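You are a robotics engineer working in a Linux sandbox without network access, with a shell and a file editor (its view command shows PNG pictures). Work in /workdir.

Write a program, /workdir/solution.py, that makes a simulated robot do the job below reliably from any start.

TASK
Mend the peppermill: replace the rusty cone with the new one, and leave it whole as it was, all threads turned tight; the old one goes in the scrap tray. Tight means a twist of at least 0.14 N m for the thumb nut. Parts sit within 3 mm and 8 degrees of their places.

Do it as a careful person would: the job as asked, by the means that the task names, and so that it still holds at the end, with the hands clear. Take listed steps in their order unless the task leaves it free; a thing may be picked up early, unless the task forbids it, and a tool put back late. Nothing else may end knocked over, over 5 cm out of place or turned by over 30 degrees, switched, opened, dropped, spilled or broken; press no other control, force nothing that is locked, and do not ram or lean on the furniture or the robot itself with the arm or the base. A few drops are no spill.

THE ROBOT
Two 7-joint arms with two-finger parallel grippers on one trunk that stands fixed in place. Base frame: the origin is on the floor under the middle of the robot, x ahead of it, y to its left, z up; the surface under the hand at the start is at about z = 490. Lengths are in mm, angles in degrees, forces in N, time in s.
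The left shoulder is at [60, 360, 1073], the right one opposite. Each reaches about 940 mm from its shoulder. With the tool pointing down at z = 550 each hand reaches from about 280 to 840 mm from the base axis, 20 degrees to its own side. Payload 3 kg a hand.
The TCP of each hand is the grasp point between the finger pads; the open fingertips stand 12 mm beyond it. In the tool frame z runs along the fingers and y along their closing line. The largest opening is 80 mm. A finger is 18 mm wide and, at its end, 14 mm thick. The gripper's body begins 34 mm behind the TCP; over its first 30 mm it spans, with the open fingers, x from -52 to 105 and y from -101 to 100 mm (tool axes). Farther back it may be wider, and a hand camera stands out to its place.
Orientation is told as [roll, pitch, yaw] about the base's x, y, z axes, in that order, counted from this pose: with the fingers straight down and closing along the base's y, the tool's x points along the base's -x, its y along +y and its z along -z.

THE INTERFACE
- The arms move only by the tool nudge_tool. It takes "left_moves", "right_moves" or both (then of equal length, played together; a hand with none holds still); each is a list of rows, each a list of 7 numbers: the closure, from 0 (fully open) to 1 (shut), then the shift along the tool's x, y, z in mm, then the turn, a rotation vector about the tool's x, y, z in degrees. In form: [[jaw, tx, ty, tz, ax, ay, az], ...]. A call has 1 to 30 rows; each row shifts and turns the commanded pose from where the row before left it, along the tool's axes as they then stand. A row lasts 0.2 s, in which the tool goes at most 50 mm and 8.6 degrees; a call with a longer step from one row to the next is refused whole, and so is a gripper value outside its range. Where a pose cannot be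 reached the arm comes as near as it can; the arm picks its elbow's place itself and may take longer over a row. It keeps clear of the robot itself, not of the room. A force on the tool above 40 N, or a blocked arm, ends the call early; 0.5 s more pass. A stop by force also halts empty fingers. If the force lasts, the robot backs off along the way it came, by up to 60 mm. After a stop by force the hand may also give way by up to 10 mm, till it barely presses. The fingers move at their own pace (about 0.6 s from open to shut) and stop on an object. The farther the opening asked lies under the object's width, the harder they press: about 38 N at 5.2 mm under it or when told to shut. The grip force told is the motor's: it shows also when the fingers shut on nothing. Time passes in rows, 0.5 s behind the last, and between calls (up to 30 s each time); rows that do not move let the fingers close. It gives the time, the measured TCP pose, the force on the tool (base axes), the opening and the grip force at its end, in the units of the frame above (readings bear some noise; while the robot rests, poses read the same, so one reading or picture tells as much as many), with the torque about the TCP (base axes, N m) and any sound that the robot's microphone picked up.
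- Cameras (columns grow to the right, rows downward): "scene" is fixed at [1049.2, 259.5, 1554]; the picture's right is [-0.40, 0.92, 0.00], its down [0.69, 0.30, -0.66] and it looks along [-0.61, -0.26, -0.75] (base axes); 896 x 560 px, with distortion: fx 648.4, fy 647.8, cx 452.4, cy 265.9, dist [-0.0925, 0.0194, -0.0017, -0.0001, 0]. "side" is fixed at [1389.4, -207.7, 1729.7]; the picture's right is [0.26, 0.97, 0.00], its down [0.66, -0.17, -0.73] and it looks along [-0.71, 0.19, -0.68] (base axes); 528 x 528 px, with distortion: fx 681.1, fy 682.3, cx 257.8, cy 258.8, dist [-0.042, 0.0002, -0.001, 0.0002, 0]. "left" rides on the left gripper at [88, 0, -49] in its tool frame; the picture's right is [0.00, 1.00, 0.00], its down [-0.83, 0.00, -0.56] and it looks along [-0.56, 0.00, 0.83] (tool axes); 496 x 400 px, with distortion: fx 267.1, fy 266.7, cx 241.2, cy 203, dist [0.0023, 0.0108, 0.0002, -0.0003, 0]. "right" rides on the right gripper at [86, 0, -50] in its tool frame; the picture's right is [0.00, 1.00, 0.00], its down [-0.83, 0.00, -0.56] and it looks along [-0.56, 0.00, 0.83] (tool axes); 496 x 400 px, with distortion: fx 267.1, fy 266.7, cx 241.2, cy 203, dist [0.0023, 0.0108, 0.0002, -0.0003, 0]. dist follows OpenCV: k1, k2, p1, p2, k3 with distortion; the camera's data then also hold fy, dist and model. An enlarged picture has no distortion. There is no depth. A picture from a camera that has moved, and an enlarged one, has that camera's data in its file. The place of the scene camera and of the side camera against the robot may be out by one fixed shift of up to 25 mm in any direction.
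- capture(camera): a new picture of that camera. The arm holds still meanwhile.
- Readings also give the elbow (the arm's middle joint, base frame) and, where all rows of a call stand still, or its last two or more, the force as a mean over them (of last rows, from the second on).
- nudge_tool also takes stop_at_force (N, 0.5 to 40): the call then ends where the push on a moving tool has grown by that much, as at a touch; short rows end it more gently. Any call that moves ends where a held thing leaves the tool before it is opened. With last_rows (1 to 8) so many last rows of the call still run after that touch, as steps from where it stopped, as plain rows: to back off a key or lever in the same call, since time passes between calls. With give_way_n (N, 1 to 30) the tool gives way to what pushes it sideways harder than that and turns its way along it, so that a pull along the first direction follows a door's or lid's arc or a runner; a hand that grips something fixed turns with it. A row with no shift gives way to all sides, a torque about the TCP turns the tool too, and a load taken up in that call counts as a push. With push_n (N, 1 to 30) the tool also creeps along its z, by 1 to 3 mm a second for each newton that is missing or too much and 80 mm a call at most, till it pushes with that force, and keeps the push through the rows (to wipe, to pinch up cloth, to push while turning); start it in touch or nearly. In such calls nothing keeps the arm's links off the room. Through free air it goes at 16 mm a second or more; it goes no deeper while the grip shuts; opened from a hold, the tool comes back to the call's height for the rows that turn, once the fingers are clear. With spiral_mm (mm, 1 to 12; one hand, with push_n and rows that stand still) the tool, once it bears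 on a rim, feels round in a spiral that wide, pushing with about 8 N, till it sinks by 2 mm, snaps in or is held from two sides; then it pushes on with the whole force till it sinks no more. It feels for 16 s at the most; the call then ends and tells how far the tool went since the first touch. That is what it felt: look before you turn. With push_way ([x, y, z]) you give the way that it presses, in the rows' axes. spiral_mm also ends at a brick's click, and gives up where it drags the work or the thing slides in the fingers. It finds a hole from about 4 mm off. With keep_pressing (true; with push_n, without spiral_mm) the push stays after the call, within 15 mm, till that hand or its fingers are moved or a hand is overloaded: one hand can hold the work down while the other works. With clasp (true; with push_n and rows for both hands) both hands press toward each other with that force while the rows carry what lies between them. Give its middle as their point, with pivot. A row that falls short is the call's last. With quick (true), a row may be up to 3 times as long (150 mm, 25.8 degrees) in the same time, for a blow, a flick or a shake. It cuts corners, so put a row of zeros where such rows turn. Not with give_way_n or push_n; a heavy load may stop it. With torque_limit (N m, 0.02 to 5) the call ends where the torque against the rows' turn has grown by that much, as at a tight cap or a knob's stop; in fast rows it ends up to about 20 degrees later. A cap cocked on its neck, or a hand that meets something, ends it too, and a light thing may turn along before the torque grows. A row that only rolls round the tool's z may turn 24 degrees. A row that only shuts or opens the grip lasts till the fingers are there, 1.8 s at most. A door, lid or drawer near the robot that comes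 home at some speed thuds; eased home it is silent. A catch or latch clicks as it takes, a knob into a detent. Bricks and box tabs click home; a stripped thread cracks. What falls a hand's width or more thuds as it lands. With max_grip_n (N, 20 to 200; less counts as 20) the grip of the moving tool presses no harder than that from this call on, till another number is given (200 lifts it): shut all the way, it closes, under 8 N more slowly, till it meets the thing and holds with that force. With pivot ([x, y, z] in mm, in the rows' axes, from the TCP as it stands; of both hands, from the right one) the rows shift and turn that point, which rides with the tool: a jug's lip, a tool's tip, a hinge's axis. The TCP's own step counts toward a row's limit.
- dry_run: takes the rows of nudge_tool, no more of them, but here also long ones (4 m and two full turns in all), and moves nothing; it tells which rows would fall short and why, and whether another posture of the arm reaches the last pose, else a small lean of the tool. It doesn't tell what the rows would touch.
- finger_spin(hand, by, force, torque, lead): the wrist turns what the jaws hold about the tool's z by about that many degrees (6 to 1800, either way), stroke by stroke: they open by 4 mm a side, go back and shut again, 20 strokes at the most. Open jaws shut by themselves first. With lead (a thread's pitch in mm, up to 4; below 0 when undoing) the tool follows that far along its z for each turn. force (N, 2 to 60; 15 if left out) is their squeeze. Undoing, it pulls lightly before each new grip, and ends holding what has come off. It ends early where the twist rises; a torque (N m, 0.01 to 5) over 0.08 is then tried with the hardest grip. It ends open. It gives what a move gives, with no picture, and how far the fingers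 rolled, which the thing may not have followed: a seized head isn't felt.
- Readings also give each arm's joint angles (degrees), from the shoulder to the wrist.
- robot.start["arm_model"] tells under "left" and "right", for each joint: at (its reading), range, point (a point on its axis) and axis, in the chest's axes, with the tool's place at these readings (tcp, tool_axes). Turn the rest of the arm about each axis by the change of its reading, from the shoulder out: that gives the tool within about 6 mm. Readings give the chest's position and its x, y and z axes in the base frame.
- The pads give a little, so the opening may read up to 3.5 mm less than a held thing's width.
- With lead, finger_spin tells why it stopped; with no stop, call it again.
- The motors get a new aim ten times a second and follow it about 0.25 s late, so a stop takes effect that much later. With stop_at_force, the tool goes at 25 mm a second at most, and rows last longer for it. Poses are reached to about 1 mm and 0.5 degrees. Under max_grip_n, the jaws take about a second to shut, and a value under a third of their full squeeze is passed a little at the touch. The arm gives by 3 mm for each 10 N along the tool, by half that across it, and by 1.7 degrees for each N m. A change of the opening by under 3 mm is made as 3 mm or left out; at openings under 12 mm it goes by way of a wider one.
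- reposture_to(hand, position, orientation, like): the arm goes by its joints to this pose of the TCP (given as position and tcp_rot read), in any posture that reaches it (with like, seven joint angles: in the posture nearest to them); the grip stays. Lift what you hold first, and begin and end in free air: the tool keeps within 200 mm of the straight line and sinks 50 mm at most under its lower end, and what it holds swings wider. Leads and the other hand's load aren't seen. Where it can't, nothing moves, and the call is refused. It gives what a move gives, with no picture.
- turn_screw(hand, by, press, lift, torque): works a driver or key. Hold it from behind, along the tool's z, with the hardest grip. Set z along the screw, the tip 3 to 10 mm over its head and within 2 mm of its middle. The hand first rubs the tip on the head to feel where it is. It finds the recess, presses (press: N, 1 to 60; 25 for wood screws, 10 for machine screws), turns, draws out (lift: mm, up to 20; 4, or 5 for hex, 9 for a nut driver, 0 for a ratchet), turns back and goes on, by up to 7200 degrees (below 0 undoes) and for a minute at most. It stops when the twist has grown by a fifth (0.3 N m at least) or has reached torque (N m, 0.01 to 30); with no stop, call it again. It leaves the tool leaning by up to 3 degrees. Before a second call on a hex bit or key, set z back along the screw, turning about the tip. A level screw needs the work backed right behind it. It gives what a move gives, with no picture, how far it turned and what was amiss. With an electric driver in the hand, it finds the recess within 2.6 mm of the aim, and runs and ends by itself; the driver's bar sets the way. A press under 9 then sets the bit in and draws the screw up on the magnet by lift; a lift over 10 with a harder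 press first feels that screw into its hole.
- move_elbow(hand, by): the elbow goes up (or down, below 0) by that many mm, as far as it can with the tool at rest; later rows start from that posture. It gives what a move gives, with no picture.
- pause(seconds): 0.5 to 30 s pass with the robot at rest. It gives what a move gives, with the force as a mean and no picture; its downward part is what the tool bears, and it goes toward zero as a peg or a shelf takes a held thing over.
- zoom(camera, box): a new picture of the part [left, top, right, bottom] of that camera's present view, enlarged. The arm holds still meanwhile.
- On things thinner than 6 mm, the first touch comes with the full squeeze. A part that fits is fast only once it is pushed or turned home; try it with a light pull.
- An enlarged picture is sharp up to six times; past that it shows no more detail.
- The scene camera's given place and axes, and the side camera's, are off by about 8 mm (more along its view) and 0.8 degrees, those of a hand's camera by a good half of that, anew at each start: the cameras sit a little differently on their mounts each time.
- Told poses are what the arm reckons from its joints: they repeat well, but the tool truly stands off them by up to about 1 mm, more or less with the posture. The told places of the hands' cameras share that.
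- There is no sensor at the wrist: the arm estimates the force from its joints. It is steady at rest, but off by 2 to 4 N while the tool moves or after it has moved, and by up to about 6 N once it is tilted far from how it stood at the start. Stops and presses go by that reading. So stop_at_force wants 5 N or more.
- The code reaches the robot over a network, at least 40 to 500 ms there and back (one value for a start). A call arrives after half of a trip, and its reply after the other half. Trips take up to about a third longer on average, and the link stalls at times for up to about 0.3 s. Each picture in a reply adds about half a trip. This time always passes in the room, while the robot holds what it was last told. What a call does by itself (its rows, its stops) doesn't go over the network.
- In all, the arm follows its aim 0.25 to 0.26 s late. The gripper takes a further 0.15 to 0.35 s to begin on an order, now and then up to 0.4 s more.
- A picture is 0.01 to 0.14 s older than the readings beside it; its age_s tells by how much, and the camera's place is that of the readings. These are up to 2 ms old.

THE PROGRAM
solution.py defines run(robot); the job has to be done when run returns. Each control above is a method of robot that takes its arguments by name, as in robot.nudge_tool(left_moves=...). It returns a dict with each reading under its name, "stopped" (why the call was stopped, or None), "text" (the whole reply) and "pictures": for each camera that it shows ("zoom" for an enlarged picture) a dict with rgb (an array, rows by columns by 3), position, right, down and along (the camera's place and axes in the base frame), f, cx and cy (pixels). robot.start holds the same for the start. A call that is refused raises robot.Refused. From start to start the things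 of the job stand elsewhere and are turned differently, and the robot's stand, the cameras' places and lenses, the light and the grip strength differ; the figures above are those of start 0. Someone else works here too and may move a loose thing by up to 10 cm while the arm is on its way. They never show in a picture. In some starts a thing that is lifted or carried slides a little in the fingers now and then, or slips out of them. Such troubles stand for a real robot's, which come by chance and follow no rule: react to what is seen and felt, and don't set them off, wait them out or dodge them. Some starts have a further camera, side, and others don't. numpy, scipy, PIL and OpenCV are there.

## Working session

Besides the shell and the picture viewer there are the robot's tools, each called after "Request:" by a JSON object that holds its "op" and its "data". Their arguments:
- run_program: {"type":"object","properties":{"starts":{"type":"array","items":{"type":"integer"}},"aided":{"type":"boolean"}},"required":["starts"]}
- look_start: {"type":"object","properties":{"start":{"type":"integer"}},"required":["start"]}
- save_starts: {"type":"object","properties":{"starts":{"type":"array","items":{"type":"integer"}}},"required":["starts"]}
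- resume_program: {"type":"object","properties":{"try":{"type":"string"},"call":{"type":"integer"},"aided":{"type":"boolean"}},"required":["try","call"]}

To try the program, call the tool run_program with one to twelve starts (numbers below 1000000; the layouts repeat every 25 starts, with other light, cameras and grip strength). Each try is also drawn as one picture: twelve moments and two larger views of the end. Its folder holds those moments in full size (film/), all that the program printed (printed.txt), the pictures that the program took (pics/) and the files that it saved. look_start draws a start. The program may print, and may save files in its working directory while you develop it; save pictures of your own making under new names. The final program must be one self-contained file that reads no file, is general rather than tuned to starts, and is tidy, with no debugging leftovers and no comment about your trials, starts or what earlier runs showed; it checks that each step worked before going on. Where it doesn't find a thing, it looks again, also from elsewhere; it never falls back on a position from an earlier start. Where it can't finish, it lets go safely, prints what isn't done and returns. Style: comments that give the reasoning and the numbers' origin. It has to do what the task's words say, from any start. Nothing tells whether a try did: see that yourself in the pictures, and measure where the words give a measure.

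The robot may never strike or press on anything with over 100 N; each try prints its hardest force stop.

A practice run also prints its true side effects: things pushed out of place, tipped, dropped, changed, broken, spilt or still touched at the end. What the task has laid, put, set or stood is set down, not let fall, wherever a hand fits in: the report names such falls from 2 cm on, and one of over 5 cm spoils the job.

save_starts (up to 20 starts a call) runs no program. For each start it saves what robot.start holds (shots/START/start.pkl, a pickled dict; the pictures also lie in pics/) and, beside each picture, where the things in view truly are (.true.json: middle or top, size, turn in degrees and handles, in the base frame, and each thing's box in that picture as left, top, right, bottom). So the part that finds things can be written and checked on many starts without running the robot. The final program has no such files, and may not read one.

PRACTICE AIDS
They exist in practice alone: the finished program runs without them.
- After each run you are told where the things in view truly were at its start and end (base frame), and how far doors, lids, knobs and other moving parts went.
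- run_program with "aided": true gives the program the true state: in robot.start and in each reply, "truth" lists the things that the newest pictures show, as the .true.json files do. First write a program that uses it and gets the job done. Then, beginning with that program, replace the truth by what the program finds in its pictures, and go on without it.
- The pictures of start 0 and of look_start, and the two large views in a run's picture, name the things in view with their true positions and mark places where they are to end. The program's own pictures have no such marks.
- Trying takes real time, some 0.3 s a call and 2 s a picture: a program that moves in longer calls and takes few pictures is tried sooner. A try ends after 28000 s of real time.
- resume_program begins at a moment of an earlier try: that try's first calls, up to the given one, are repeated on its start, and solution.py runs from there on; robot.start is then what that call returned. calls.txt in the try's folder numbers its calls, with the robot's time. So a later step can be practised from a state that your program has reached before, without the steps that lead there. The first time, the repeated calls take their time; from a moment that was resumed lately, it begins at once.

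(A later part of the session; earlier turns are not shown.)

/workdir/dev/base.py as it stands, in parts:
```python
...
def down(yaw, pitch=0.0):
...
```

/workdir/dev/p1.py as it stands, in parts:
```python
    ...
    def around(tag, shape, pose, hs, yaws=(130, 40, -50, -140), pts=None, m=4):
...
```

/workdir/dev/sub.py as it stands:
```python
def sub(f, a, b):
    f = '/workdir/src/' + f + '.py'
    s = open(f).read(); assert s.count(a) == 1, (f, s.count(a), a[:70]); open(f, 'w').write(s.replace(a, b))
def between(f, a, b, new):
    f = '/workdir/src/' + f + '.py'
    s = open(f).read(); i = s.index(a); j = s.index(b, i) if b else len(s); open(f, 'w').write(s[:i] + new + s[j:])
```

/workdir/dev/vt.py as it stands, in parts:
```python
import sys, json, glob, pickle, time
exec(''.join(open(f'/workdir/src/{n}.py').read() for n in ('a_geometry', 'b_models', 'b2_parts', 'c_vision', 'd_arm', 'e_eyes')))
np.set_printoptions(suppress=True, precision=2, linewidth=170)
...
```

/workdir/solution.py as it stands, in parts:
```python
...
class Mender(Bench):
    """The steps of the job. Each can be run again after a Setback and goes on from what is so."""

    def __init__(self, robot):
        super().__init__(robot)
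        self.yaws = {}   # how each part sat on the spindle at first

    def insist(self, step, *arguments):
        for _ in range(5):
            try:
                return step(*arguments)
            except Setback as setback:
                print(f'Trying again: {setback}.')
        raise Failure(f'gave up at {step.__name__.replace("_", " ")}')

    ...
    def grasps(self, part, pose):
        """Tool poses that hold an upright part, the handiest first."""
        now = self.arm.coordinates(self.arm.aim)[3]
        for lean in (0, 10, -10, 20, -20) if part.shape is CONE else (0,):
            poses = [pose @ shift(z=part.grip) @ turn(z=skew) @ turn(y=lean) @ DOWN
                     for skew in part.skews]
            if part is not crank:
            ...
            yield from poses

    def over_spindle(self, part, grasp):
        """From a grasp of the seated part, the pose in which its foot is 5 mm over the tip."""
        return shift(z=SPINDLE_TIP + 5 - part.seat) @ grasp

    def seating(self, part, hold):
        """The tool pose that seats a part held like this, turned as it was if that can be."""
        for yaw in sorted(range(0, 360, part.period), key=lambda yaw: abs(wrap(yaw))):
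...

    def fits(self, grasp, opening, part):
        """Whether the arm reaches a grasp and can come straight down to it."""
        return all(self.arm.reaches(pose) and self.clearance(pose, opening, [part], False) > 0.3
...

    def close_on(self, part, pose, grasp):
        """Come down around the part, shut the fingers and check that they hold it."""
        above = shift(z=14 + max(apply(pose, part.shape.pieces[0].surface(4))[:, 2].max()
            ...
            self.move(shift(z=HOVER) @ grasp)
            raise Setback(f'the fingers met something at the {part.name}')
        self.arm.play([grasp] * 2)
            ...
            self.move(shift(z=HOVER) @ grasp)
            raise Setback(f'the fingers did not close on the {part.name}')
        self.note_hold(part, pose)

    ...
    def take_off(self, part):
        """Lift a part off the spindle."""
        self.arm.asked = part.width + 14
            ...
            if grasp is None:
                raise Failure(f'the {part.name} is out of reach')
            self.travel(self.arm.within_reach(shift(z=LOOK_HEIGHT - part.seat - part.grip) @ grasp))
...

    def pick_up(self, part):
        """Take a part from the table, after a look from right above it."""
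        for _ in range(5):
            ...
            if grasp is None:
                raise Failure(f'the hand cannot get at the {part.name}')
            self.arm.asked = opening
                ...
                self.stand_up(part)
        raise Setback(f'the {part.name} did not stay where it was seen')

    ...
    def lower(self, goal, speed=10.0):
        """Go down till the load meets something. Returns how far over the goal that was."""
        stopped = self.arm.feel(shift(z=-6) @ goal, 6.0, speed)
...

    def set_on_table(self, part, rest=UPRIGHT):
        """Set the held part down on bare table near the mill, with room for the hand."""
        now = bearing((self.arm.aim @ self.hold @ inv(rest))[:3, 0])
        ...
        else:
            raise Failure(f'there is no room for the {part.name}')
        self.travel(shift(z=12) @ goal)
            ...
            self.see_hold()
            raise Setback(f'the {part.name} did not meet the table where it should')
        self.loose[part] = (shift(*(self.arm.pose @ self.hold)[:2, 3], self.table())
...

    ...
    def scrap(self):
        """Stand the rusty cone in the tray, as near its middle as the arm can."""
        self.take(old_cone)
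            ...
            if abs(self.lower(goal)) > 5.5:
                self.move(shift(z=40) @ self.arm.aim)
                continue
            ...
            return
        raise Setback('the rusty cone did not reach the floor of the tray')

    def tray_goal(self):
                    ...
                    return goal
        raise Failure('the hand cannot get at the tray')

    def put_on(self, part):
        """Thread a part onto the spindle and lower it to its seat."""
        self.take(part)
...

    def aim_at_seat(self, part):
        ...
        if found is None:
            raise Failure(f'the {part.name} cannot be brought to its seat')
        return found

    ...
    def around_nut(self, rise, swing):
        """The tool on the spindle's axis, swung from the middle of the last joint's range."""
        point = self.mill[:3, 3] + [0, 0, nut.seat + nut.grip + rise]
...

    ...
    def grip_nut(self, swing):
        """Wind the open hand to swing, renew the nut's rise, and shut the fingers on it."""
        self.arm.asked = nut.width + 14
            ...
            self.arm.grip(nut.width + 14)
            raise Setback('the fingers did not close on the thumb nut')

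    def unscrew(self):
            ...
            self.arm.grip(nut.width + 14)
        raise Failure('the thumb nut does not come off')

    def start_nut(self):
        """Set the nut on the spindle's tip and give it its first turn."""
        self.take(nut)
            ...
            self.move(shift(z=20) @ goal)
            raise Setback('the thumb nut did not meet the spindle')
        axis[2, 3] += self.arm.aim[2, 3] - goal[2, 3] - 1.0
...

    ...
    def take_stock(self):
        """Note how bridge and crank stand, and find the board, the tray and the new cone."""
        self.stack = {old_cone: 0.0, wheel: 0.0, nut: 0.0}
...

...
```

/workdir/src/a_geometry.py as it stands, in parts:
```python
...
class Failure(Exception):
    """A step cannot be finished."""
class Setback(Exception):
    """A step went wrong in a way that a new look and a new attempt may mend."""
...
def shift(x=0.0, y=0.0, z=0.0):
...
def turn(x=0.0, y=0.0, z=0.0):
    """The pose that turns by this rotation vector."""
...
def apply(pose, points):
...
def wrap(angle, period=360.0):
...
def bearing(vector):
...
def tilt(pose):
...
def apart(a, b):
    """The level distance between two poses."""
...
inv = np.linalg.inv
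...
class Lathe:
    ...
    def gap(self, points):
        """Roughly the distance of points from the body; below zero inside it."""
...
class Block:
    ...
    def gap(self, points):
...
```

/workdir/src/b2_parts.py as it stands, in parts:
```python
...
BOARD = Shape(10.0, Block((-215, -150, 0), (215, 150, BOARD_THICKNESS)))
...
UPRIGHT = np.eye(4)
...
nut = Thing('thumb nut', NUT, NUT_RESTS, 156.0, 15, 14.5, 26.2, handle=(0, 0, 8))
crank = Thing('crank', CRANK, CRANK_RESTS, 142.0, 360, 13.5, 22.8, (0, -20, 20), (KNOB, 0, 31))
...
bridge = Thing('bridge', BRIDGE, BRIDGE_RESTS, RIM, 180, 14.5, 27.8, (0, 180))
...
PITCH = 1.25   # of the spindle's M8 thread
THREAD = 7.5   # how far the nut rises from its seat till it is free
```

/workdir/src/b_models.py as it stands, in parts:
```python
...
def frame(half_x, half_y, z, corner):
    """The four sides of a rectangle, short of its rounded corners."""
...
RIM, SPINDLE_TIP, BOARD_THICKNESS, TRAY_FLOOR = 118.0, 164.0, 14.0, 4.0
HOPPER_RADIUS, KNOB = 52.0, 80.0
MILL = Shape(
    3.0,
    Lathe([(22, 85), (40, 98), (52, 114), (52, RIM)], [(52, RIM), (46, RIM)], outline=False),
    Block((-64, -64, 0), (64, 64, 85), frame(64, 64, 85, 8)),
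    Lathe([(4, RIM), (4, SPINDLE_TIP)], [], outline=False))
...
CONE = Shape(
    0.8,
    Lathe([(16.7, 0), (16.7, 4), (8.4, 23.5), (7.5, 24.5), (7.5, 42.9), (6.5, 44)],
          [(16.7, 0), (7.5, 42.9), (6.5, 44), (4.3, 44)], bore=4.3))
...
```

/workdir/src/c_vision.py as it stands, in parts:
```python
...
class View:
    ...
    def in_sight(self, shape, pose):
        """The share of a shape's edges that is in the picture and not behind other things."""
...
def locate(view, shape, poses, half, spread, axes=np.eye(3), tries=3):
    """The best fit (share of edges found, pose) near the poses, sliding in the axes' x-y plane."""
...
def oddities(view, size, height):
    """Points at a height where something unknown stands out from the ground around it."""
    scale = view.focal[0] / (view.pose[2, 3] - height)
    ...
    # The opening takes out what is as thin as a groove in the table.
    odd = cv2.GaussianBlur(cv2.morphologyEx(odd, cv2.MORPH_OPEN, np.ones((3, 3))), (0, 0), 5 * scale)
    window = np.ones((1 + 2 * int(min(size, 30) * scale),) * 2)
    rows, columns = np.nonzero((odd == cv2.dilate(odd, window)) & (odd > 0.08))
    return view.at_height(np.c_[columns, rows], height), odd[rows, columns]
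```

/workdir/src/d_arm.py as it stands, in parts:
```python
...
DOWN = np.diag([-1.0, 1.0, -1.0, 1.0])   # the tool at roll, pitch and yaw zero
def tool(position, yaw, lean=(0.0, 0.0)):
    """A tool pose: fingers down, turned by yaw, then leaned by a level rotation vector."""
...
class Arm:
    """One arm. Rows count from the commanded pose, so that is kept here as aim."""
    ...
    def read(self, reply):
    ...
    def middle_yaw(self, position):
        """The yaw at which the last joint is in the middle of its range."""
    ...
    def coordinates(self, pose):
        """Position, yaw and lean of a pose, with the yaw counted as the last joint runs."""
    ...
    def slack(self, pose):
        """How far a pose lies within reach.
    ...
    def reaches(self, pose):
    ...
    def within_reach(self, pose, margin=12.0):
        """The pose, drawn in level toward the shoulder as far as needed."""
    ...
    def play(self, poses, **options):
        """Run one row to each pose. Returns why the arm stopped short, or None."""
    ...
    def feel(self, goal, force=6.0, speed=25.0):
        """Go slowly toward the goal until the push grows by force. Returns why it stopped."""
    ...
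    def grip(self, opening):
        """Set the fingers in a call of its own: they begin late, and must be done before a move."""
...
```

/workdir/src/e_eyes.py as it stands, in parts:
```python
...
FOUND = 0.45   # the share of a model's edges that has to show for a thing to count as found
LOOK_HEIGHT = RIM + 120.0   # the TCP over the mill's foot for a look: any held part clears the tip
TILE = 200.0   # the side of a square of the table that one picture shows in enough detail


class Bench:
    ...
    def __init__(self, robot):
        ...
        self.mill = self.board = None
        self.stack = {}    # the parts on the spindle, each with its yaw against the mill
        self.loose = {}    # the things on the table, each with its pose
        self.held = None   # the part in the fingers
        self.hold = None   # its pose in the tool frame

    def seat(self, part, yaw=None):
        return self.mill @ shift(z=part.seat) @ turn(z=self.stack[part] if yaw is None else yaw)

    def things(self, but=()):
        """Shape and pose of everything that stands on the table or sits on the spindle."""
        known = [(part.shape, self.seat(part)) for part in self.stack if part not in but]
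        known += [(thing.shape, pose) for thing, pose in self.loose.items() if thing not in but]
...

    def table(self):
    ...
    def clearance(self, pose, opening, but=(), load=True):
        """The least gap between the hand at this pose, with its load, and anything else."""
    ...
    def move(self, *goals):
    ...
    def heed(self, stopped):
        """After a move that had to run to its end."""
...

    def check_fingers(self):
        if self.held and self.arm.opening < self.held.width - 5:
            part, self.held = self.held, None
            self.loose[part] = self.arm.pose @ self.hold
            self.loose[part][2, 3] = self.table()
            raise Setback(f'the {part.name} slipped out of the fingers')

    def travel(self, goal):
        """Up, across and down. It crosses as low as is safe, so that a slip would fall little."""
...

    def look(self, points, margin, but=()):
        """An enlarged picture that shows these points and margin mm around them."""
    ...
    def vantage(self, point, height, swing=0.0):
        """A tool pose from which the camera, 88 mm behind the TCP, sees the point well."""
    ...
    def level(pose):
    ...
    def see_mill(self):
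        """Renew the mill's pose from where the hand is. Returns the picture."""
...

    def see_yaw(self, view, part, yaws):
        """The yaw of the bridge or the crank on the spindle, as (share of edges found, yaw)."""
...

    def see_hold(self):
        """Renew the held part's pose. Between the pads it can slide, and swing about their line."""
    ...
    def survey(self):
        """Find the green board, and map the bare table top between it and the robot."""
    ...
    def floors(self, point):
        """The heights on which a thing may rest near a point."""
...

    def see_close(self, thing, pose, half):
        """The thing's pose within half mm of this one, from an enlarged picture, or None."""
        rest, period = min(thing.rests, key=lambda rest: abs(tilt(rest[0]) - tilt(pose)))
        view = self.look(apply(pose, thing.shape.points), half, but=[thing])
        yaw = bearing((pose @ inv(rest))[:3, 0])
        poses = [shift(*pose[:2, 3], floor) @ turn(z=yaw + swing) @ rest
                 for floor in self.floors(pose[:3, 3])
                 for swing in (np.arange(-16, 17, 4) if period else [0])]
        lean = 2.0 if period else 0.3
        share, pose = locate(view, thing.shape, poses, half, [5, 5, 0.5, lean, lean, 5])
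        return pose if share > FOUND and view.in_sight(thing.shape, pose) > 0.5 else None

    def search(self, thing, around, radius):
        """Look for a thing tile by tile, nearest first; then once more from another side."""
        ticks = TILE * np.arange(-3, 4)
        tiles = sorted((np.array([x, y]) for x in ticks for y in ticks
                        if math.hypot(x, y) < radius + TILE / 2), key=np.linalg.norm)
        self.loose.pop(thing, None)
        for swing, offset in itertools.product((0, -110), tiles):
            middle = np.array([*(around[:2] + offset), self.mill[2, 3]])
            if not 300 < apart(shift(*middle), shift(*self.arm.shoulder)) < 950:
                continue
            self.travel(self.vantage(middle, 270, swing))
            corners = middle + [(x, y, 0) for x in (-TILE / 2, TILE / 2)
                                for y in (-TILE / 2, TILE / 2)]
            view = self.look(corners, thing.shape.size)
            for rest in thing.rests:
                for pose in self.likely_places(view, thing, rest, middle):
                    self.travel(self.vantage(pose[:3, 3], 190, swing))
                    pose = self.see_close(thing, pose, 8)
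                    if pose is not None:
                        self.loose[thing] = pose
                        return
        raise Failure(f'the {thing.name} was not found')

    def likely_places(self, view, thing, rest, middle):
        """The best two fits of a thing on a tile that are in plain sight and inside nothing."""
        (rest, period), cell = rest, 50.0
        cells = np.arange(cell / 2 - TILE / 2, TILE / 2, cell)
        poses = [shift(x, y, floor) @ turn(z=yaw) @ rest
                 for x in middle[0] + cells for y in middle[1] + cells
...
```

View /tmp/m.png

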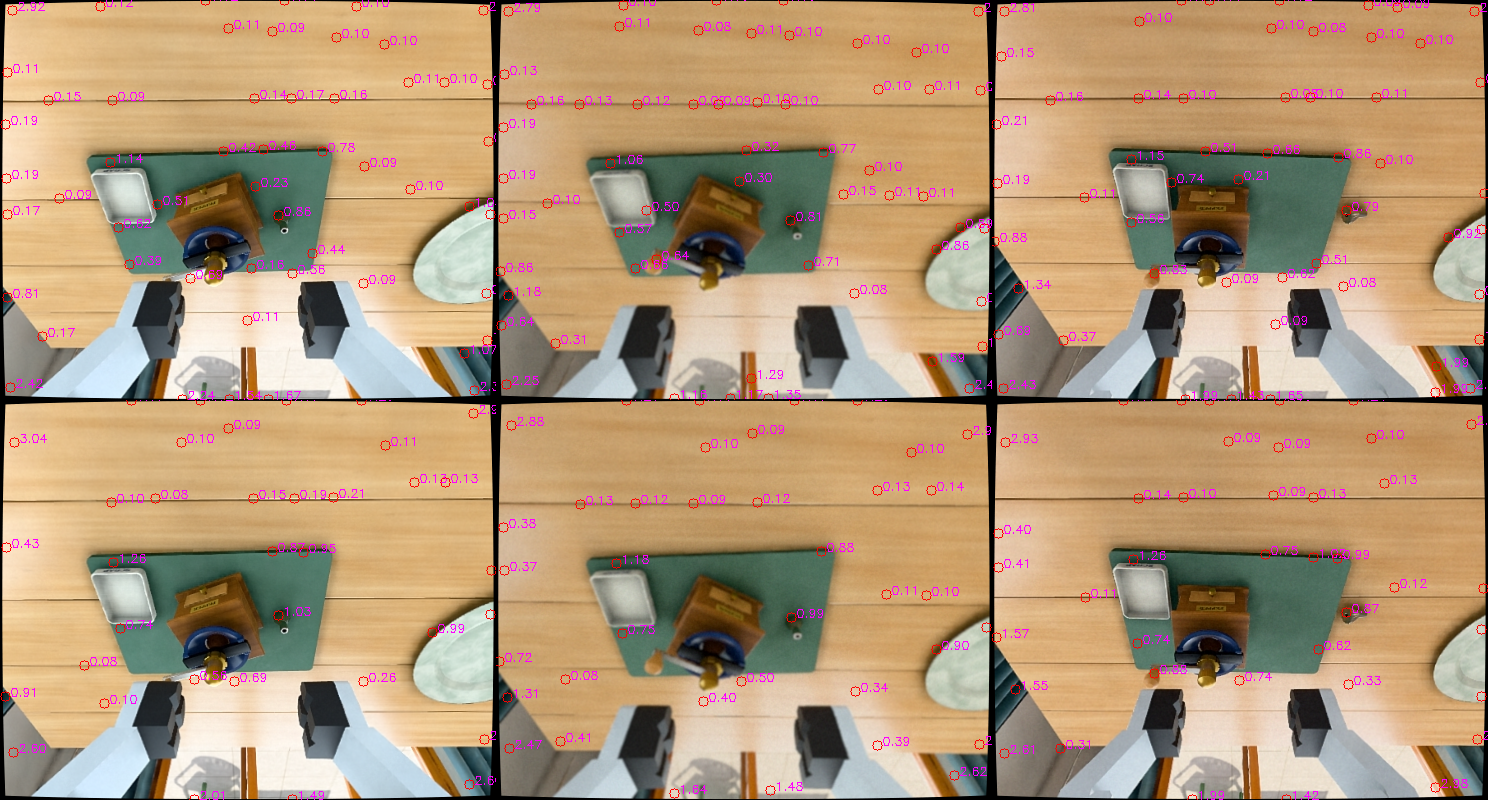

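```bash
cd /workdir; python3 - <<'E'
exec(open('/workdir/dev/sub.py').read())
sub('c_vision', '''    odd = cv2.GaussianBlur(cv2.morphologyEx(odd, cv2.MORPH_OPEN, np.ones((3, 3))), (0, 0), 5 * scale)
''', '''    odd = cv2.morphologyEx(odd, cv2.MORPH_OPEN, np.ones((3, 3)))
    odd = cv2.GaussianBlur(odd, (0, 0), 5 * scale)
''')
sub('c_vision', "    rows, columns = np.nonzero((odd == cv2.dilate(odd, window)) & (odd > 0.08))", "    # The grain of the wood differs from its surroundings by up to a fifth.\n    rows, columns = np.nonzero((odd == cv2.dilate(odd, window)) & (odd > 0.22))")
sub('c_vision', '"""Points at a height where something unknown stands out from the ground around it."""', '"""Where unknown things stand out from the ground, as points at a height, and how much."""')

sub('e_eyes', '''TILE = 200.0   # the side of a square of the table that one picture shows in enough detail
''', '')
sub('e_eyes', '''        self.stack = {}    # the parts on the spindle, each with its yaw against the mill
        self.loose = {}    # the things on the table, each with its pose
''', '''        self.stack = {}    # the parts on the spindle, each with its pose in the mill's frame
        self.loose = {}    # the things on the table, each with its pose
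        self.lost = {}     # the things that have to be looked for, each with its last known place
''')
between('e_eyes', '    def seat(self', '    def things', '''    def place(self, part):
        return self.mill @ self.stack[part]

''')
sub('e_eyes', "(part.shape, self.seat(part)) for part", "(part.shape, self.place(part)) for part")
between('e_eyes', '    def check_fingers', '    def travel', '''    def check_fingers(self):
        if self.held and self.arm.opening < self.grip_width - 4:
            part, self.held = self.held, None
            self.lost[part] = self.arm.pose[:3, 3]
            raise Setback(f'the {part.name} slipped out of the fingers')

''')
sub('e_eyes', "        self.hold = None   # its pose in the tool frame\n", "        self.hold = None   # its pose in the tool frame\n        self.grip_width = 0.0\n")
between('e_eyes', '    def see_yaw', '    def see_hold', '''    def see_on_spindle(self, view, part, yaws, rises):
        """The best fit of a part on the spindle: share of edges found, pose in the mill's frame."""
        screens = view.screens
        view.screens = [s for s in screens if s[0] not in (part.shape, MILL)] + [(MILL, self.mill)]
        poses = [self.mill @ shift(z=part.seat + rise) @ turn(z=yaw)
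                 for yaw in yaws for rise in rises]
        # A loose crank sags by some degrees, the other parts stay level.
        lean = 2.5 if part is crank else 0.5
        share, pose = locate(view, part.shape, poses, 0.3, [0.2, 0.2, 1, lean, lean, 4])
        view.screens = screens
        local = inv(self.mill) @ pose
        return share, shift(z=local[2, 3]) @ turn(z=bearing(local[:3, 0]))

    def see_nut(self):
        """Renew the mill's pose and the nut's height on it. Returns its rise over the seat."""
        share, pose = self.see_on_spindle(self.see_mill(), nut, [0], np.arange(-1, 10, 0.4))
        if share < 0.3:   # the picture's edge cuts off the dome
            raise Setback('the thumb nut was not seen on the spindle')
        self.stack[nut] = pose
        return pose[2, 3] - nut.seat

    def see_crank(self):
        """Renew the crank's yaw. The nut or a finger may hide its arm, so try other sides."""
        sweep = apply(self.mill, [(x, y, crank.seat + 20) for x in (-75, 75) for y in (-75, 75)])
        for swing in (None, 100, -60):
            if swing:
                self.travel(self.vantage(self.mill[:3, 3], LOOK_HEIGHT + 15, swing))
            view = self.look(sweep, 0, but=[crank])
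            share, pose = self.see_on_spindle(view, crank, range(0, 360, 3), [0])
            if share > FOUND:
                self.stack[crank] = shift(z=crank.seat) @ turn(z=bearing(pose[:3, 0]))
                return
        raise Setback('the crank was not seen on the spindle')

''')
between('e_eyes', '    def see_close', None, '''    def see_close(self, thing, pose, half):
        """The thing's pose within half mm of this one, from an enlarged picture, or None."""
        rest, period = max(thing.rests, key=lambda rest: rest[0][2, :3] @ pose[2, :3])
        view = self.look(apply(pose, thing.shape.points), half, but=[thing])
        yaw = bearing((pose @ inv(rest))[:3, 0])
        poses = [shift(*pose[:2, 3], floor) @ turn(z=yaw + swing) @ rest
                 for floor in self.floors(pose[:3, 3])
                 for swing in (np.arange(-16, 17, 4) if period else [0])]
        lean = 3.0 if period else 0.3
        share, pose = locate(view, thing.shape, poses, half, [5, 5, 0.5, lean, lean, 5])
        return pose if share > FOUND and view.in_sight(thing.shape, pose) > 0.5 else None

    def see_lying(self, thing, point):
        """The thing's pose if it lies at about this point, turned any way; else None."""
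        shape = thing.shape
        view = self.look([point], 2 * shape.size + 5, but=[thing])
        hits = [(FOUND, None)]
        for rest, period in thing.rests:
            centred = shift(*-apply(rest, shape.middle)[:2]) @ rest
            poses = [shift(*point[:2], floor) @ turn(z=yaw) @ centred
                     for floor in self.floors(point)
                     for yaw in np.arange(0, period or 1, 300 / shape.size)]
            lean = 3.0 if period else 0.3
            share, pose = locate(view, shape, poses, shape.size, [5, 5, 1, lean, lean, 8], tries=4)
            points = apply(pose, shape.points)
            if view.in_sight(shape, pose) > 0.6 and all(
                    other.gap(apply(inv(at), points)).min() > -3
                    for other, at in self.things(but=[BOARD])):
                hits.append((share, pose))
        pose = max(hits, key=lambda hit: hit[0])[1]
        return None if pose is None else self.see_close(thing, pose, 4)

    def search(self, thing, around):
        """Look for a thing near a point from two sides, then farther out."""
        self.loose.pop(thing, None)
        self.lost[thing] = around
        outer = [(0, 250), (0, -250), (-220, 0), (200, 0), (-220, 300), (-220, -300)]
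        for offset, swing in itertools.product([(0, 0)] + outer, (0, -130)):
            middle = np.array([*(around[:2] + offset), self.mill[2, 3]])
            if not 300 < apart(shift(*middle), shift(*self.arm.shoulder)) < 1000:
                continue
            self.travel(self.vantage(middle, 300, swing))
            points, strength = oddities(self.look([middle], 1000), thing.shape.size, middle[2] + 8)
            distance = np.linalg.norm(points - middle, axis=1)
            order = np.argsort(-np.minimum(strength, 0.8) / (100 + distance))
            for point in points[order][distance[order] < 270][:10]:
                pose = self.see_lying(thing, point)
                if pose is not None:
                    self.loose[thing] = pose
                    del self.lost[thing]
                    return
        raise Failure(f'the {thing.name} was not found')

    def find_lost(self, part):
        """A part that slipped may have slid back down the spindle, or lie on the table."""
        last = self.lost[part]
        self.arm.grip(40.0)
        if apart(shift(*last), self.mill) < 100:
            self.travel(self.vantage(self.mill[:3, 3], LOOK_HEIGHT))
            self.see_mill()
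            view = self.look(apply(self.mill @ shift(z=part.seat), part.shape.points), 15)
            yaws = range(0, part.period, 3) if part in (crank, bridge) else [0]
            rises = [0] if part is crank else range(0, 10)
            if part is crank:
                view = self.look([self.mill[:3, 3] + [0, 0, crank.seat]], 110)
            share, pose = self.see_on_spindle(view, part, yaws, rises)
            if share > FOUND:
                self.stack[part] = pose
                del self.lost[part]
                return
        self.search(part, last)
''')
E
cat > src/f_job.py <<'E'


# ------------------------------------------------------------------------------------- handling

HOVER = 55.0    # the TCP's height over a grip for the last look


class Handler(Bench):
    """Taking parts and putting them down. After a Setback each step goes on from what is so."""

    def __init__(self, robot):
        super().__init__(robot)
        self.other = Arm(robot, 'right')
        self.yaws = {}   # how each part sat on the spindle at first

    def insist(self, step, *arguments):
        for _ in range(6):
            try:
                return step(*arguments)
            except Setback as setback:
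                print(f'Trying again: {setback}.')
        raise Failure(f'it gave up at "{step.__name__.replace("_", " ")}"')

    # ----- taking and letting go

    def grasps(self, part, pose):
        """Tool poses that hold an upright part, the handiest first."""
        now = self.arm.coordinates(self.arm.aim)[3]
        for lean in (0, 10, -10, 20, -20) if part.shape is CONE else (0,):
            poses = [pose @ shift(z=part.grip) @ turn(z=skew) @ turn(y=lean) @ DOWN
                     for skew in part.skews]
            if part is not crank:
                poses.sort(key=lambda grasp: abs(self.arm.coordinates(grasp)[3] - now))
            yield from poses

    def over_spindle(self, part, grasp):
        """From a grasp of the seated part, the pose in which its foot is 5 mm over the tip."""
        return shift(z=SPINDLE_TIP + 5 - part.seat) @ grasp

    def seating(self, part, hold, exact=False):
        """The tool pose that seats a part held like this, turned as it was if that can be."""
        for yaw in sorted(range(0, 1 if exact else 360, part.period), key=lambda a: abs(wrap(a))):
            pose = self.mill @ shift(z=part.seat) @ turn(z=self.yaws[part] + yaw) @ inv(hold)
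            if self.arm.reaches(pose) and self.arm.reaches(self.over_spindle(part, pose)):
                return pose
        return None

    def fits(self, grasp, opening, part):
        """Whether the arm reaches a grasp and can come straight down to it."""
        return all(self.arm.reaches(pose) and self.clearance(pose, opening, [part], False) > 0.3
                   for pose in (shift(z=rise) @ grasp for rise in (0, 25, HOVER)))

    def close_on(self, part, pose, grasp):
        """Come down around the part, shut the fingers and check that they hold it."""
        opening = self.arm.asked
        self.move(shift(z=28) @ grasp)
        if self.arm.feel(grasp, 7.0):
            self.move(shift(z=HOVER) @ grasp)
            raise Setback(f'the fingers met something at the {part.name}')
        self.arm.play([grasp] * 2)
        self.arm.grip(0.0)
        if abs(self.arm.opening - part.width) > 2.5:
            self.arm.grip(opening)
            self.move(shift(z=HOVER) @ grasp)
            raise Setback(f'the fingers did not close on the {part.name}')
        self.note_hold(part, pose)

    def note_hold(self, part, pose):
        self.stack.pop(part, None)
        self.loose.pop(part, None)
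        self.held, self.hold, self.grip_width = part, inv(self.arm.pose) @ pose, self.arm.opening

    def let_go(self):
        self.held = None
        self.arm.grip(self.grip_width + 14)
        self.move(self.arm.within_reach(shift(z=HOVER) @ self.arm.aim, 0))

    def take_off(self, part):
        """Lift a part off the spindle."""
        self.arm.asked = part.width + 14
        for _ in range(2):
            pose = self.place(part)
            grasp = next((g for g in self.grasps(part, pose) if self.arm.reaches(g)
                          and self.arm.reaches(self.over_spindle(part, g))), None)
            if grasp is None:
                raise Failure(f'the {part.name} is out of reach')
            self.travel(self.arm.within_reach(shift(z=LOOK_HEIGHT - part.seat - part.grip) @ grasp))
            self.see_mill()
            if part is crank:
                self.see_crank()
            change = self.place(part) @ inv(pose)
            if abs(bearing(change[:3, 0])) < 10:
                break
        self.close_on(part, self.place(part), change @ grasp)
        self.heed(self.arm.feel(self.over_spindle(part, self.arm.aim), 10.0))

    def choose_grasp(self, part, pose):
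        """A grasp on the table; if it can be, one from which the part is seated as it sat."""
        upright = tilt(pose) < 45
        grasps = self.grasps(part, pose) if upright else self.fallen_grasps(part, pose)
        grasps = [grasp for grasp in grasps if self.fits(grasp, part.width + 14, part)]
        if not grasps:
            raise Failure(f'the hand cannot get at the {part.name}')
        if upright and part in (bridge, wheel, crank):
            return min(grasps, key=lambda grasp: [
                self.seating(part, inv(grasp) @ pose, exact) is None for exact in (True, False)])
        return grasps[0]

    def pick_up(self, part):
        """Take a part from the table, after a look from right above it."""
        for _ in range(8):
            pose = self.loose[part]
            grasp = self.choose_grasp(part, pose)
            self.arm.asked = part.width + 14
            self.travel(shift(z=HOVER) @ grasp)
            seen = self.see_close(part, pose, 12)
            if seen is None:
                self.search(part, pose[:3, 3])
                continue
            self.loose[part] = seen
            if apart(seen, pose) < 4 and abs(bearing((seen @ inv(pose))[:3, 0])) < 5:
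                self.close_on(part, seen, seen @ inv(pose) @ grasp)
                self.move(shift(z=25) @ self.arm.aim)
                if tilt(seen) < 45:
                    return
                self.see_hold()
                (self.stand_up if tilt(seen) < 135 else self.turn_over)(part)
        raise Setback(f'the {part.name} did not stay where it was seen')

    # ----- parts that have fallen over

    def fallen_grasps(self, part, pose):
        """Grasps of a part that lies on its side or upside down."""
        floor = apply(pose, part.shape.points)[:, 2].min()
        if tilt(pose) > 135:
            yield from self.grasps(part, shift(*pose[:2, 3], floor) @ turn(z=bearing(pose[:3, 0])))
            return
        # The hand leans toward the part's top as far as the table lets it. Away from the camera's
        # side it has 18 degrees more room than toward it, and as much less when it sets it down.
        x, y, z = apply(pose, part.handle)
        for less, (lean, swing) in itertools.product((0, 4, 8), ((39, 0), (21, 180))):
            a = math.radians(lean - less)
            yield (shift(x, y, max(z, floor + 12 * math.cos(a) + 9 * math.sin(a) + 1.5))
                   @ turn(z=bearing(pose[:3, 2])) @ turn(y=lean - less) @ turn(z=swing) @ DOWN)

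    def stand_up(self, part):
        """Swing the hand over and set the part on the edge of its foot; let go, it rocks upright.

        A cone's weight lies 13 mm over a foot of 17 mm radius, so it does so from up to 51 degrees;
        the other parts are about as steady.
        """
        axis = inv(self.hold)[:3, :3] @ [0, 1, 0]
        axis *= np.sign(np.cross([0, 0, 1], -inv(self.hold)[:3, 2]) @ axis) * -1
        for lean in range(11, 43, 3):
            pose = turn(*(lean * axis))
            pose = shift(z=-apply(pose, part.shape.points)[:, 2].min()) @ pose
            if self.clearance(shift(-2000, 0, self.table()) @ pose @ inv(self.hold), 40,
                              load=False) > 0.5:
                break
        self.set_on_table(part, pose)

    def turn_over(self, part):
        """Pass an upside-down part to the right hand, which takes it from its top side."""
        left, right = self.arm, self.other
        # The right fingers go crosswise to the left ones on the nut, beside them on the bridge.
        beside = shift(36, 0, 11) if part is bridge else shift(z=part.grip)
        skew = 0 if part is bridge else 90 + bearing(inv(self.hold)[:3, 0])
        middle = np.array([self.mill[0, 3] - 230, 0, self.table() + 190])
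        giving = tool(middle, -90, (-90, 0))
        taking = min((giving @ self.hold @ turn(z=skew + half) @ beside @ turn(z=swing) @ DOWN
                      for half in (0, 180) for swing in (0, 180)), key=lambda pose: -pose[2, 0])
        home = right.aim
        self.move(shift(z=middle[2] - left.aim[2, 3]) @ left.aim, giving)
        right.asked = part.width + 14
        right.move(taking @ shift(z=-120), taking @ shift(z=-30))
        self.check_fingers()
        self.see_hold()
        taking = giving @ self.hold @ inv(giving @ self.hold) @ taking
        if right.feel(taking, 7.0):
            raise Failure('the hands met')
        right.grip(0.0)
        pose = left.pose @ self.hold
        self.held = None
        left.grip(self.grip_width + 14)
        left.move(giving @ shift(z=-60), tool(middle + [0, 280, 100], 0))
        self.arm = right
        try:
            self.note_hold(part, pose)
            self.move(tool(middle, bearing(middle - right.shoulder) - 45))
            self.set_on_table(part)
        finally:
            self.arm = left
            right.move(shift(z=home[2, 3] - right.aim[2, 3]) @ right.aim, home)

    # ----- putting down

    def lower(self, goal, speed=10.0):
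        """Go down till the load meets something. Returns how far over the goal that was."""
        stopped = self.arm.feel(shift(z=-6) @ goal, 6.0, speed)
        self.check_fingers()
        return self.arm.pose[2, 3] - goal[2, 3] if stopped else -math.inf

    def set_on_table(self, part, rest=UPRIGHT):
        """Set the held part down on bare table near the mill, with room for the hand."""
        now = bearing((self.arm.aim @ self.hold @ inv(rest))[:3, 0])
        others = self.things(but=[BOARD])
        for spot, swing in itertools.product(self.spots, (0, 45, -45, 90, -90, 135, -135, 180)):
            pose = shift(*spot, self.table()) @ turn(z=now + swing) @ rest
            points, goal = apply(pose, part.shape.points), pose @ inv(self.hold)
            # If the part has slid up between the fingers, their tips meet the table first.
            tips = apply(goal, [(x, y, 12) for x in (-9, 9) for y in (-40, 40)])[:, 2].min()
            goal = shift(z=max(self.table() + 1 - tips, 0)) @ goal
            if (self.bare(points).min() > 25 and self.arm.slack(goal) > 40
                    and all(shape.gap(apply(inv(at), points)).min() > 50 for shape, at in others)
                    and self.fits(goal, part.width + 14, part)
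                    and self.clearance(shift(z=15) @ goal, 60, load=False) > 12):
                break
        else:
            raise Failure(f'there is no room for the {part.name}')
        # The last 50 mm are felt for, in case something has been put there.
        self.travel(shift(z=50) @ goal)
        stopped = self.arm.feel(shift(z=10) @ goal, 6.0)
        self.check_fingers()
        if stopped or abs(self.lower(goal)) > 5.9:
            self.spots = [other for other in self.spots if np.linalg.norm(other - spot) > 40]
            self.move(shift(z=30) @ self.arm.aim)
            raise Setback(f'the {part.name} did not meet the table where it should')
        self.loose[part] = (shift(*(self.arm.pose @ self.hold)[:2, 3], self.table())
                            @ turn(z=now + swing) @ part.rests[0][0])
        self.let_go()


# ------------------------------------------------------------------------------------------ job

STROKE = 300.0  # the last joint runs through 328 degrees
TIGHT = 0.14    # N m


class Mender(Handler):
    """The steps of the job."""

    def take(self, part):
        if part in self.lost:
            self.find_lost(part)
        if part in self.loose:
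            self.pick_up(part)
        elif part is nut and part in self.stack:
            self.unscrew()
        elif part in self.stack:
            self.take_off(part)

    def park(self, part):
        self.take(part)
        self.see_hold()
        self.set_on_table(part)

    def scrap(self):
        """Stand the rusty cone in the tray, as near its middle as the arm can."""
        self.take(old_cone)
        for _ in range(4):
            if tray in self.lost:
                self.search(tray, self.lost[tray])
            pose = self.loose[tray]
            self.travel(self.arm.within_reach(shift(z=90) @ self.tray_goal(), 0))
            seen = self.see_close(tray, pose, 15)
            if seen is None:
                self.search(tray, pose[:3, 3])
                continue
            self.loose[tray] = seen
            self.see_hold()
            goal = self.tray_goal()
            self.travel(shift(z=30) @ goal)
            self.move(shift(z=10) @ goal)
            if abs(self.lower(goal)) > 5.9:
                self.move(shift(z=40) @ self.arm.aim)
                continue
            self.loose[old_cone] = shift(*(self.arm.pose @ self.hold)[:2, 3],
                                         seen[2, 3] + TRAY_FLOOR)
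            self.let_go()
            return
        raise Setback('the rusty cone did not reach the floor of the tray')

    def tray_goal(self):
        middle = self.loose[tray] @ shift(z=TRAY_FLOOR)
        outward = bearing(middle[:3, 3] - self.arm.shoulder)
        now = bearing((self.arm.aim @ self.hold)[:3, 0])
        # The floor of 84 x 104 mm leaves the skirt 25 and 35 mm to each side.
        places = list(itertools.product((0, 15, -15), (0, 25, -25)))
        for lean, place in itertools.product((0, 8, 16), places):
            foot = apply(middle, [*place, 16.7 * math.sin(math.radians(lean))])
            for way, swing in itertools.product((0, 40, -40) if lean else (0,),
                                                sorted(range(-180, 180, 20), key=abs)):
                goal = (shift(*foot) @ turn(z=outward + way) @ turn(y=-lean)
                        @ turn(z=now + swing - outward - way) @ inv(self.hold))
                if self.arm.slack(goal) > 8 and self.fits(goal, 30, old_cone):
                    return goal
        raise Failure('the hand cannot get at the tray')

    def put_on(self, part):
        """Thread a part onto the spindle and lower it to its seat."""
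        self.take(part)
        self.travel(self.arm.within_reach(shift(z=LOOK_HEIGHT - part.seat - part.grip)
                                          @ self.aim_at_seat(part)))
        self.see_mill()
        self.see_hold()
        goal = self.aim_at_seat(part)
        over = self.over_spindle(part, goal)
        self.move(over)
        self.arm.play([self.arm.aim] * 3)
        # The arm is good to a millimetre and a bore has 0.3 mm of play. The chamfers make up the
        # rest: the arm gives 1 mm sideways to 7 N, which takes about twice that push on them.
        stopped = self.arm.feel(shift(z=-13) @ over, 14.0, 10.0)
        stopped = stopped or self.arm.feel(shift(z=5) @ goal, 9.0)
        self.check_fingers()
        rise = self.arm.pose[2, 3] - goal[2, 3] if stopped else self.lower(goal)
        if rise > 2.5 or rise < -6:
            self.heed(self.arm.feel(over, 10.0))
            raise Setback(f'the {part.name} did not go down to its seat')
        yaw = bearing((inv(self.mill) @ goal @ self.hold)[:3, 0])
        self.stack[part] = shift(z=part.seat) @ turn(z=yaw)
        self.let_go()

    def aim_at_seat(self, part):
        goal = self.seating(part, self.hold)
        if goal is None:
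            raise Failure(f'the {part.name} cannot be brought to its seat')
        return goal

    # ----- the nut

    def rise(self):
        return self.stack[nut][2, 3] - nut.seat

    def around_nut(self, rise, swing):
        """The tool on the spindle's axis, swung from the middle of the last joint's range."""
        point = self.mill[:3, 3] + [0, 0, nut.seat + nut.grip + rise]
        return tool(point, self.arm.middle_yaw(point) + swing)

    def roll(self, angle, rise=0.0, **options):
        """Turn the hand about its own axis, rising evenly; above zero undoes the nut."""
        count = max(math.ceil(abs(angle) / 23), 1)
        return self.arm.play([shift(z=rise * share) @ self.arm.aim @ turn(z=-angle * share)
                              for share in np.arange(1, count + 1) / count], **options)

    def twist(self, angle, extra=0.0):
        """Turn the nut, following its thread. A jam ends the turn before it can drag the mill."""
        lead = angle / 360 * PITCH
        self.stack[nut] = shift(z=lead) @ self.stack[nut]
        return self.roll(angle, lead + extra, torque_limit=0.45 if angle > 0 else 0.3)

    def grip_nut(self, swing):
        """Wind the open hand to swing, renew the nut's rise, and shut the fingers on it."""
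        self.arm.grip(nut.width + 14)
        if apart(self.arm.aim, self.mill) > 3 or self.arm.aim[2, 3] > self.place(nut)[2, 3] + 30:
            self.travel(self.arm.within_reach(self.around_nut(70, swing)))
            self.see_mill()
            self.move(self.around_nut(30, swing))
            self.heed(self.arm.feel(self.around_nut(self.rise(), swing), 7.0))
        else:
            self.heed(self.roll(self.arm.coordinates(self.around_nut(0, swing))[3]
                                - self.arm.coordinates(self.arm.aim)[3]))
        self.move(self.around_nut(self.rise(), swing))
        self.move(self.around_nut(self.see_nut(), swing))
        self.arm.grip(0.0)
        if abs(self.arm.opening - nut.width) > 2.5:
            self.arm.grip(nut.width + 14)
            raise Setback('the fingers did not close on the thumb nut')

    def unscrew(self):
        """Undo the nut stroke by stroke, and lift it off as soon as a light pull finds it free."""
        for _ in range(16):
            self.grip_nut(-STROKE / 2)
            hold = inv(self.arm.pose) @ self.place(nut)
            # Near the thread's end the hand runs ahead of it, to keep the free nut off the tip.
            ahead = 0.8 if self.rise() > THREAD - 2.5 else 0.0
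            self.twist(STROKE, ahead)
            low = self.arm.aim
            if ahead and not self.arm.feel(shift(z=8) @ low, 6.0, 10.0):
                self.note_hold(nut, self.arm.pose @ hold)
                self.grip_width = nut.width
                self.check_fingers()
                self.move(self.arm.within_reach(self.around_nut(25, STROKE / 2), 0))
                return
            if ahead:
                self.move(shift(z=-ahead) @ low)
        raise Failure('the thumb nut does not come off')

    def start_nut(self):
        """Set the nut on the spindle's tip and give it its first turn."""
        self.take(nut)
        self.travel(self.arm.within_reach(self.around_nut(70, STROKE / 2)))
        self.see_mill()
        self.see_hold()
        turned = self.around_nut(0, STROKE / 2) @ self.hold
        axis = shift(*self.mill[:3, 3]) @ shift(z=SPINDLE_TIP) @ turn(z=bearing(turned[:3, 0]))
        goal = axis @ inv(self.hold)
        self.move(shift(z=5) @ goal)
        self.arm.play([self.arm.aim] * 3)
        if abs(self.lower(goal)) > 4:
            self.move(shift(z=20) @ goal)
            raise Setback('the thumb nut did not meet the spindle')
        # Another millimetre keeps it pressed on the tip with about 3 N.
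        axis[2, 3] += self.arm.aim[2, 3] - goal[2, 3] - 1.0
        self.arm.play([axis @ shift(z=-angle / 360 * PITCH) @ turn(z=-angle) @ inv(self.hold)
                       for angle in np.linspace(0, STROKE, 39)[1:]], torque_limit=0.3)
        self.check_fingers()
        self.held, self.stack[nut] = None, shift(z=nut.seat + THREAD - 1)

    def screw_down(self):
        """Run the nut down to a third of a turn short of its seat."""
        for _ in range(14):
            self.grip_nut(STROKE / 2)
            left = self.rise() / PITCH * 360
            if left < 170:
                return
            self.twist(-min(STROKE, left - 120))
            self.idle_torques.append(self.arm.torque[2])
        raise Failure('the thumb nut does not run down its thread')

    def tighten(self):
        """Turn the nut on in small steps till its twist is well over what is asked.

        The pads slip at 0.25 to 0.5 N m, so nothing is overdone. One reading is good to 0.06 N m,
        hence the mean of four, taken against the readings with the nut running free.
        """
        self.grip_nut(STROKE / 2)
        idle = np.mean(self.idle_torques)
        # Pressed down by 2 mm, about 7 N, the mill holds more twist before it turns along.
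        self.move(shift(z=-2) @ self.arm.aim)
        torques, yaw = [0.0] * 3, bearing(self.mill[:3, 0])
        for _ in range(int(STROKE / 10)):
            self.heed(self.roll(-10, -0.1))
            torques.append(self.arm.torque[2] - idle)
            if np.mean(torques[-4:]) > 1.7 * TIGHT:
                break
            if torques[-1] > TIGHT / 2:
                self.see_mill()
                if wrap(yaw - bearing(self.mill[:3, 0])) > 10:
                    break
        self.arm.grip(nut.width + 14)
        self.move(self.arm.within_reach(self.around_nut(80, -STROKE / 2), 0) * 0 + shift(z=40) @ self.arm.aim)
        if np.mean(torques[-3:]) < 1.25 * TIGHT:
            raise Setback('the thumb nut is not tight')

    def set_crank(self, yaw):
        """Turn the crank by its knob to this yaw against the mill, if it is not there."""
        self.arm.grip(45.0)
        self.travel(self.vantage(self.mill[:3, 3], LOOK_HEIGHT + 15))
        self.see_mill()
        self.see_crank()
        start = bearing(self.stack[crank][:3, 0])
        angle = wrap(yaw - start)
        if abs(angle) < 2.5:
            return
        # The fingers close along the knob's way, and the camera is on the side away from the nut.
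        path = [self.mill @ turn(z=start + a) @ shift(KNOB, 0, crank.seat + 33)
                for a in np.linspace(0, angle, 2 + int(abs(angle) / 4))]
        for swing in (0, 180):
            poses = [pose @ turn(z=swing) @ DOWN for pose in path]
            if all(self.fits(pose, 45, crank) for pose in poses):
                break
        else:
            raise Failure('the hand cannot get at the knob of the crank')
        self.travel(shift(z=25) @ poses[0])
        self.heed(self.arm.feel(poses[0], 7.0))
        self.arm.grip(24.0)
        self.heed(self.arm.play(poses + poses[-1:] * 2))
        self.arm.grip(45.0)
        self.move(shift(z=40) @ self.arm.aim)
        self.stack[crank] = shift(z=crank.seat) @ turn(z=yaw)
        raise Setback('the crank had to be turned')

    def finish_nut(self):
        """Tighten the nut with the crank where it was. The nut drags it along as it seats."""
        drag = 4.0
        for _ in range(3):
            self.insist(self.screw_down)
            self.arm.grip(nut.width + 14)
            self.insist(self.set_crank, self.yaws[crank] + drag)
            self.insist(self.tighten)
            self.travel(self.vantage(self.mill[:3, 3], LOOK_HEIGHT + 15))
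            self.insist(self.see_mill)
            self.insist(self.see_crank)
            off = wrap(bearing(self.stack[crank][:3, 0]) - self.yaws[crank])
            if abs(off) < 6:
                return
            drag -= off
            self.insist(self.grip_nut, 0)
            self.twist(120)
        raise Failure('the crank does not stay in its place')

    # ----- the whole

    def take_stock(self):
        """Note how bridge and crank stand, and find the board, the tray and the new cone."""
        self.stack = {part: shift(z=part.seat) for part in (old_cone, wheel, nut)}
        _, pose = self.see_on_spindle(self.see_mill(), bridge, (0, 90), [0])
        self.mill = self.mill @ turn(z=90 * round(bearing(pose[:3, 0]) / 90))
        self.stack[bridge] = shift(z=bridge.seat)
        self.see_crank()
        self.yaws = {part: bearing(pose[:3, 0]) for part, pose in self.stack.items()}
        self.yaws[new_cone] = 0.0
        self.idle_torques = []
        self.survey()
        self.search(tray, self.mill[:3, 3] + [0, -150, 0])
        self.search(new_cone, self.mill[:3, 3] + [0, 150, 0])

    def mend(self):
        self.other.move(shift(-100, -230, 0) @ self.other.aim)
        self.insist(self.calibrate)
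        self.insist(self.take_stock)
        for part in (nut, crank, wheel, bridge):
            self.insist(self.park, part)
        self.insist(self.scrap)
        for part in (new_cone, bridge, wheel, crank):
            self.insist(self.put_on, part)
        self.insist(self.start_nut)
        self.finish_nut()


def run(robot):
    Mender(robot).mend()
E
python3 - <<'E'
exec(open('/workdir/dev/sub.py').read())
sub('f_job', "self.move(self.arm.within_reach(self.around_nut(80, -STROKE / 2), 0) * 0 + shift(z=40) @ self.arm.aim)", "self.move(shift(z=40) @ self.arm.aim)")
E
```

```text
(no output)
```

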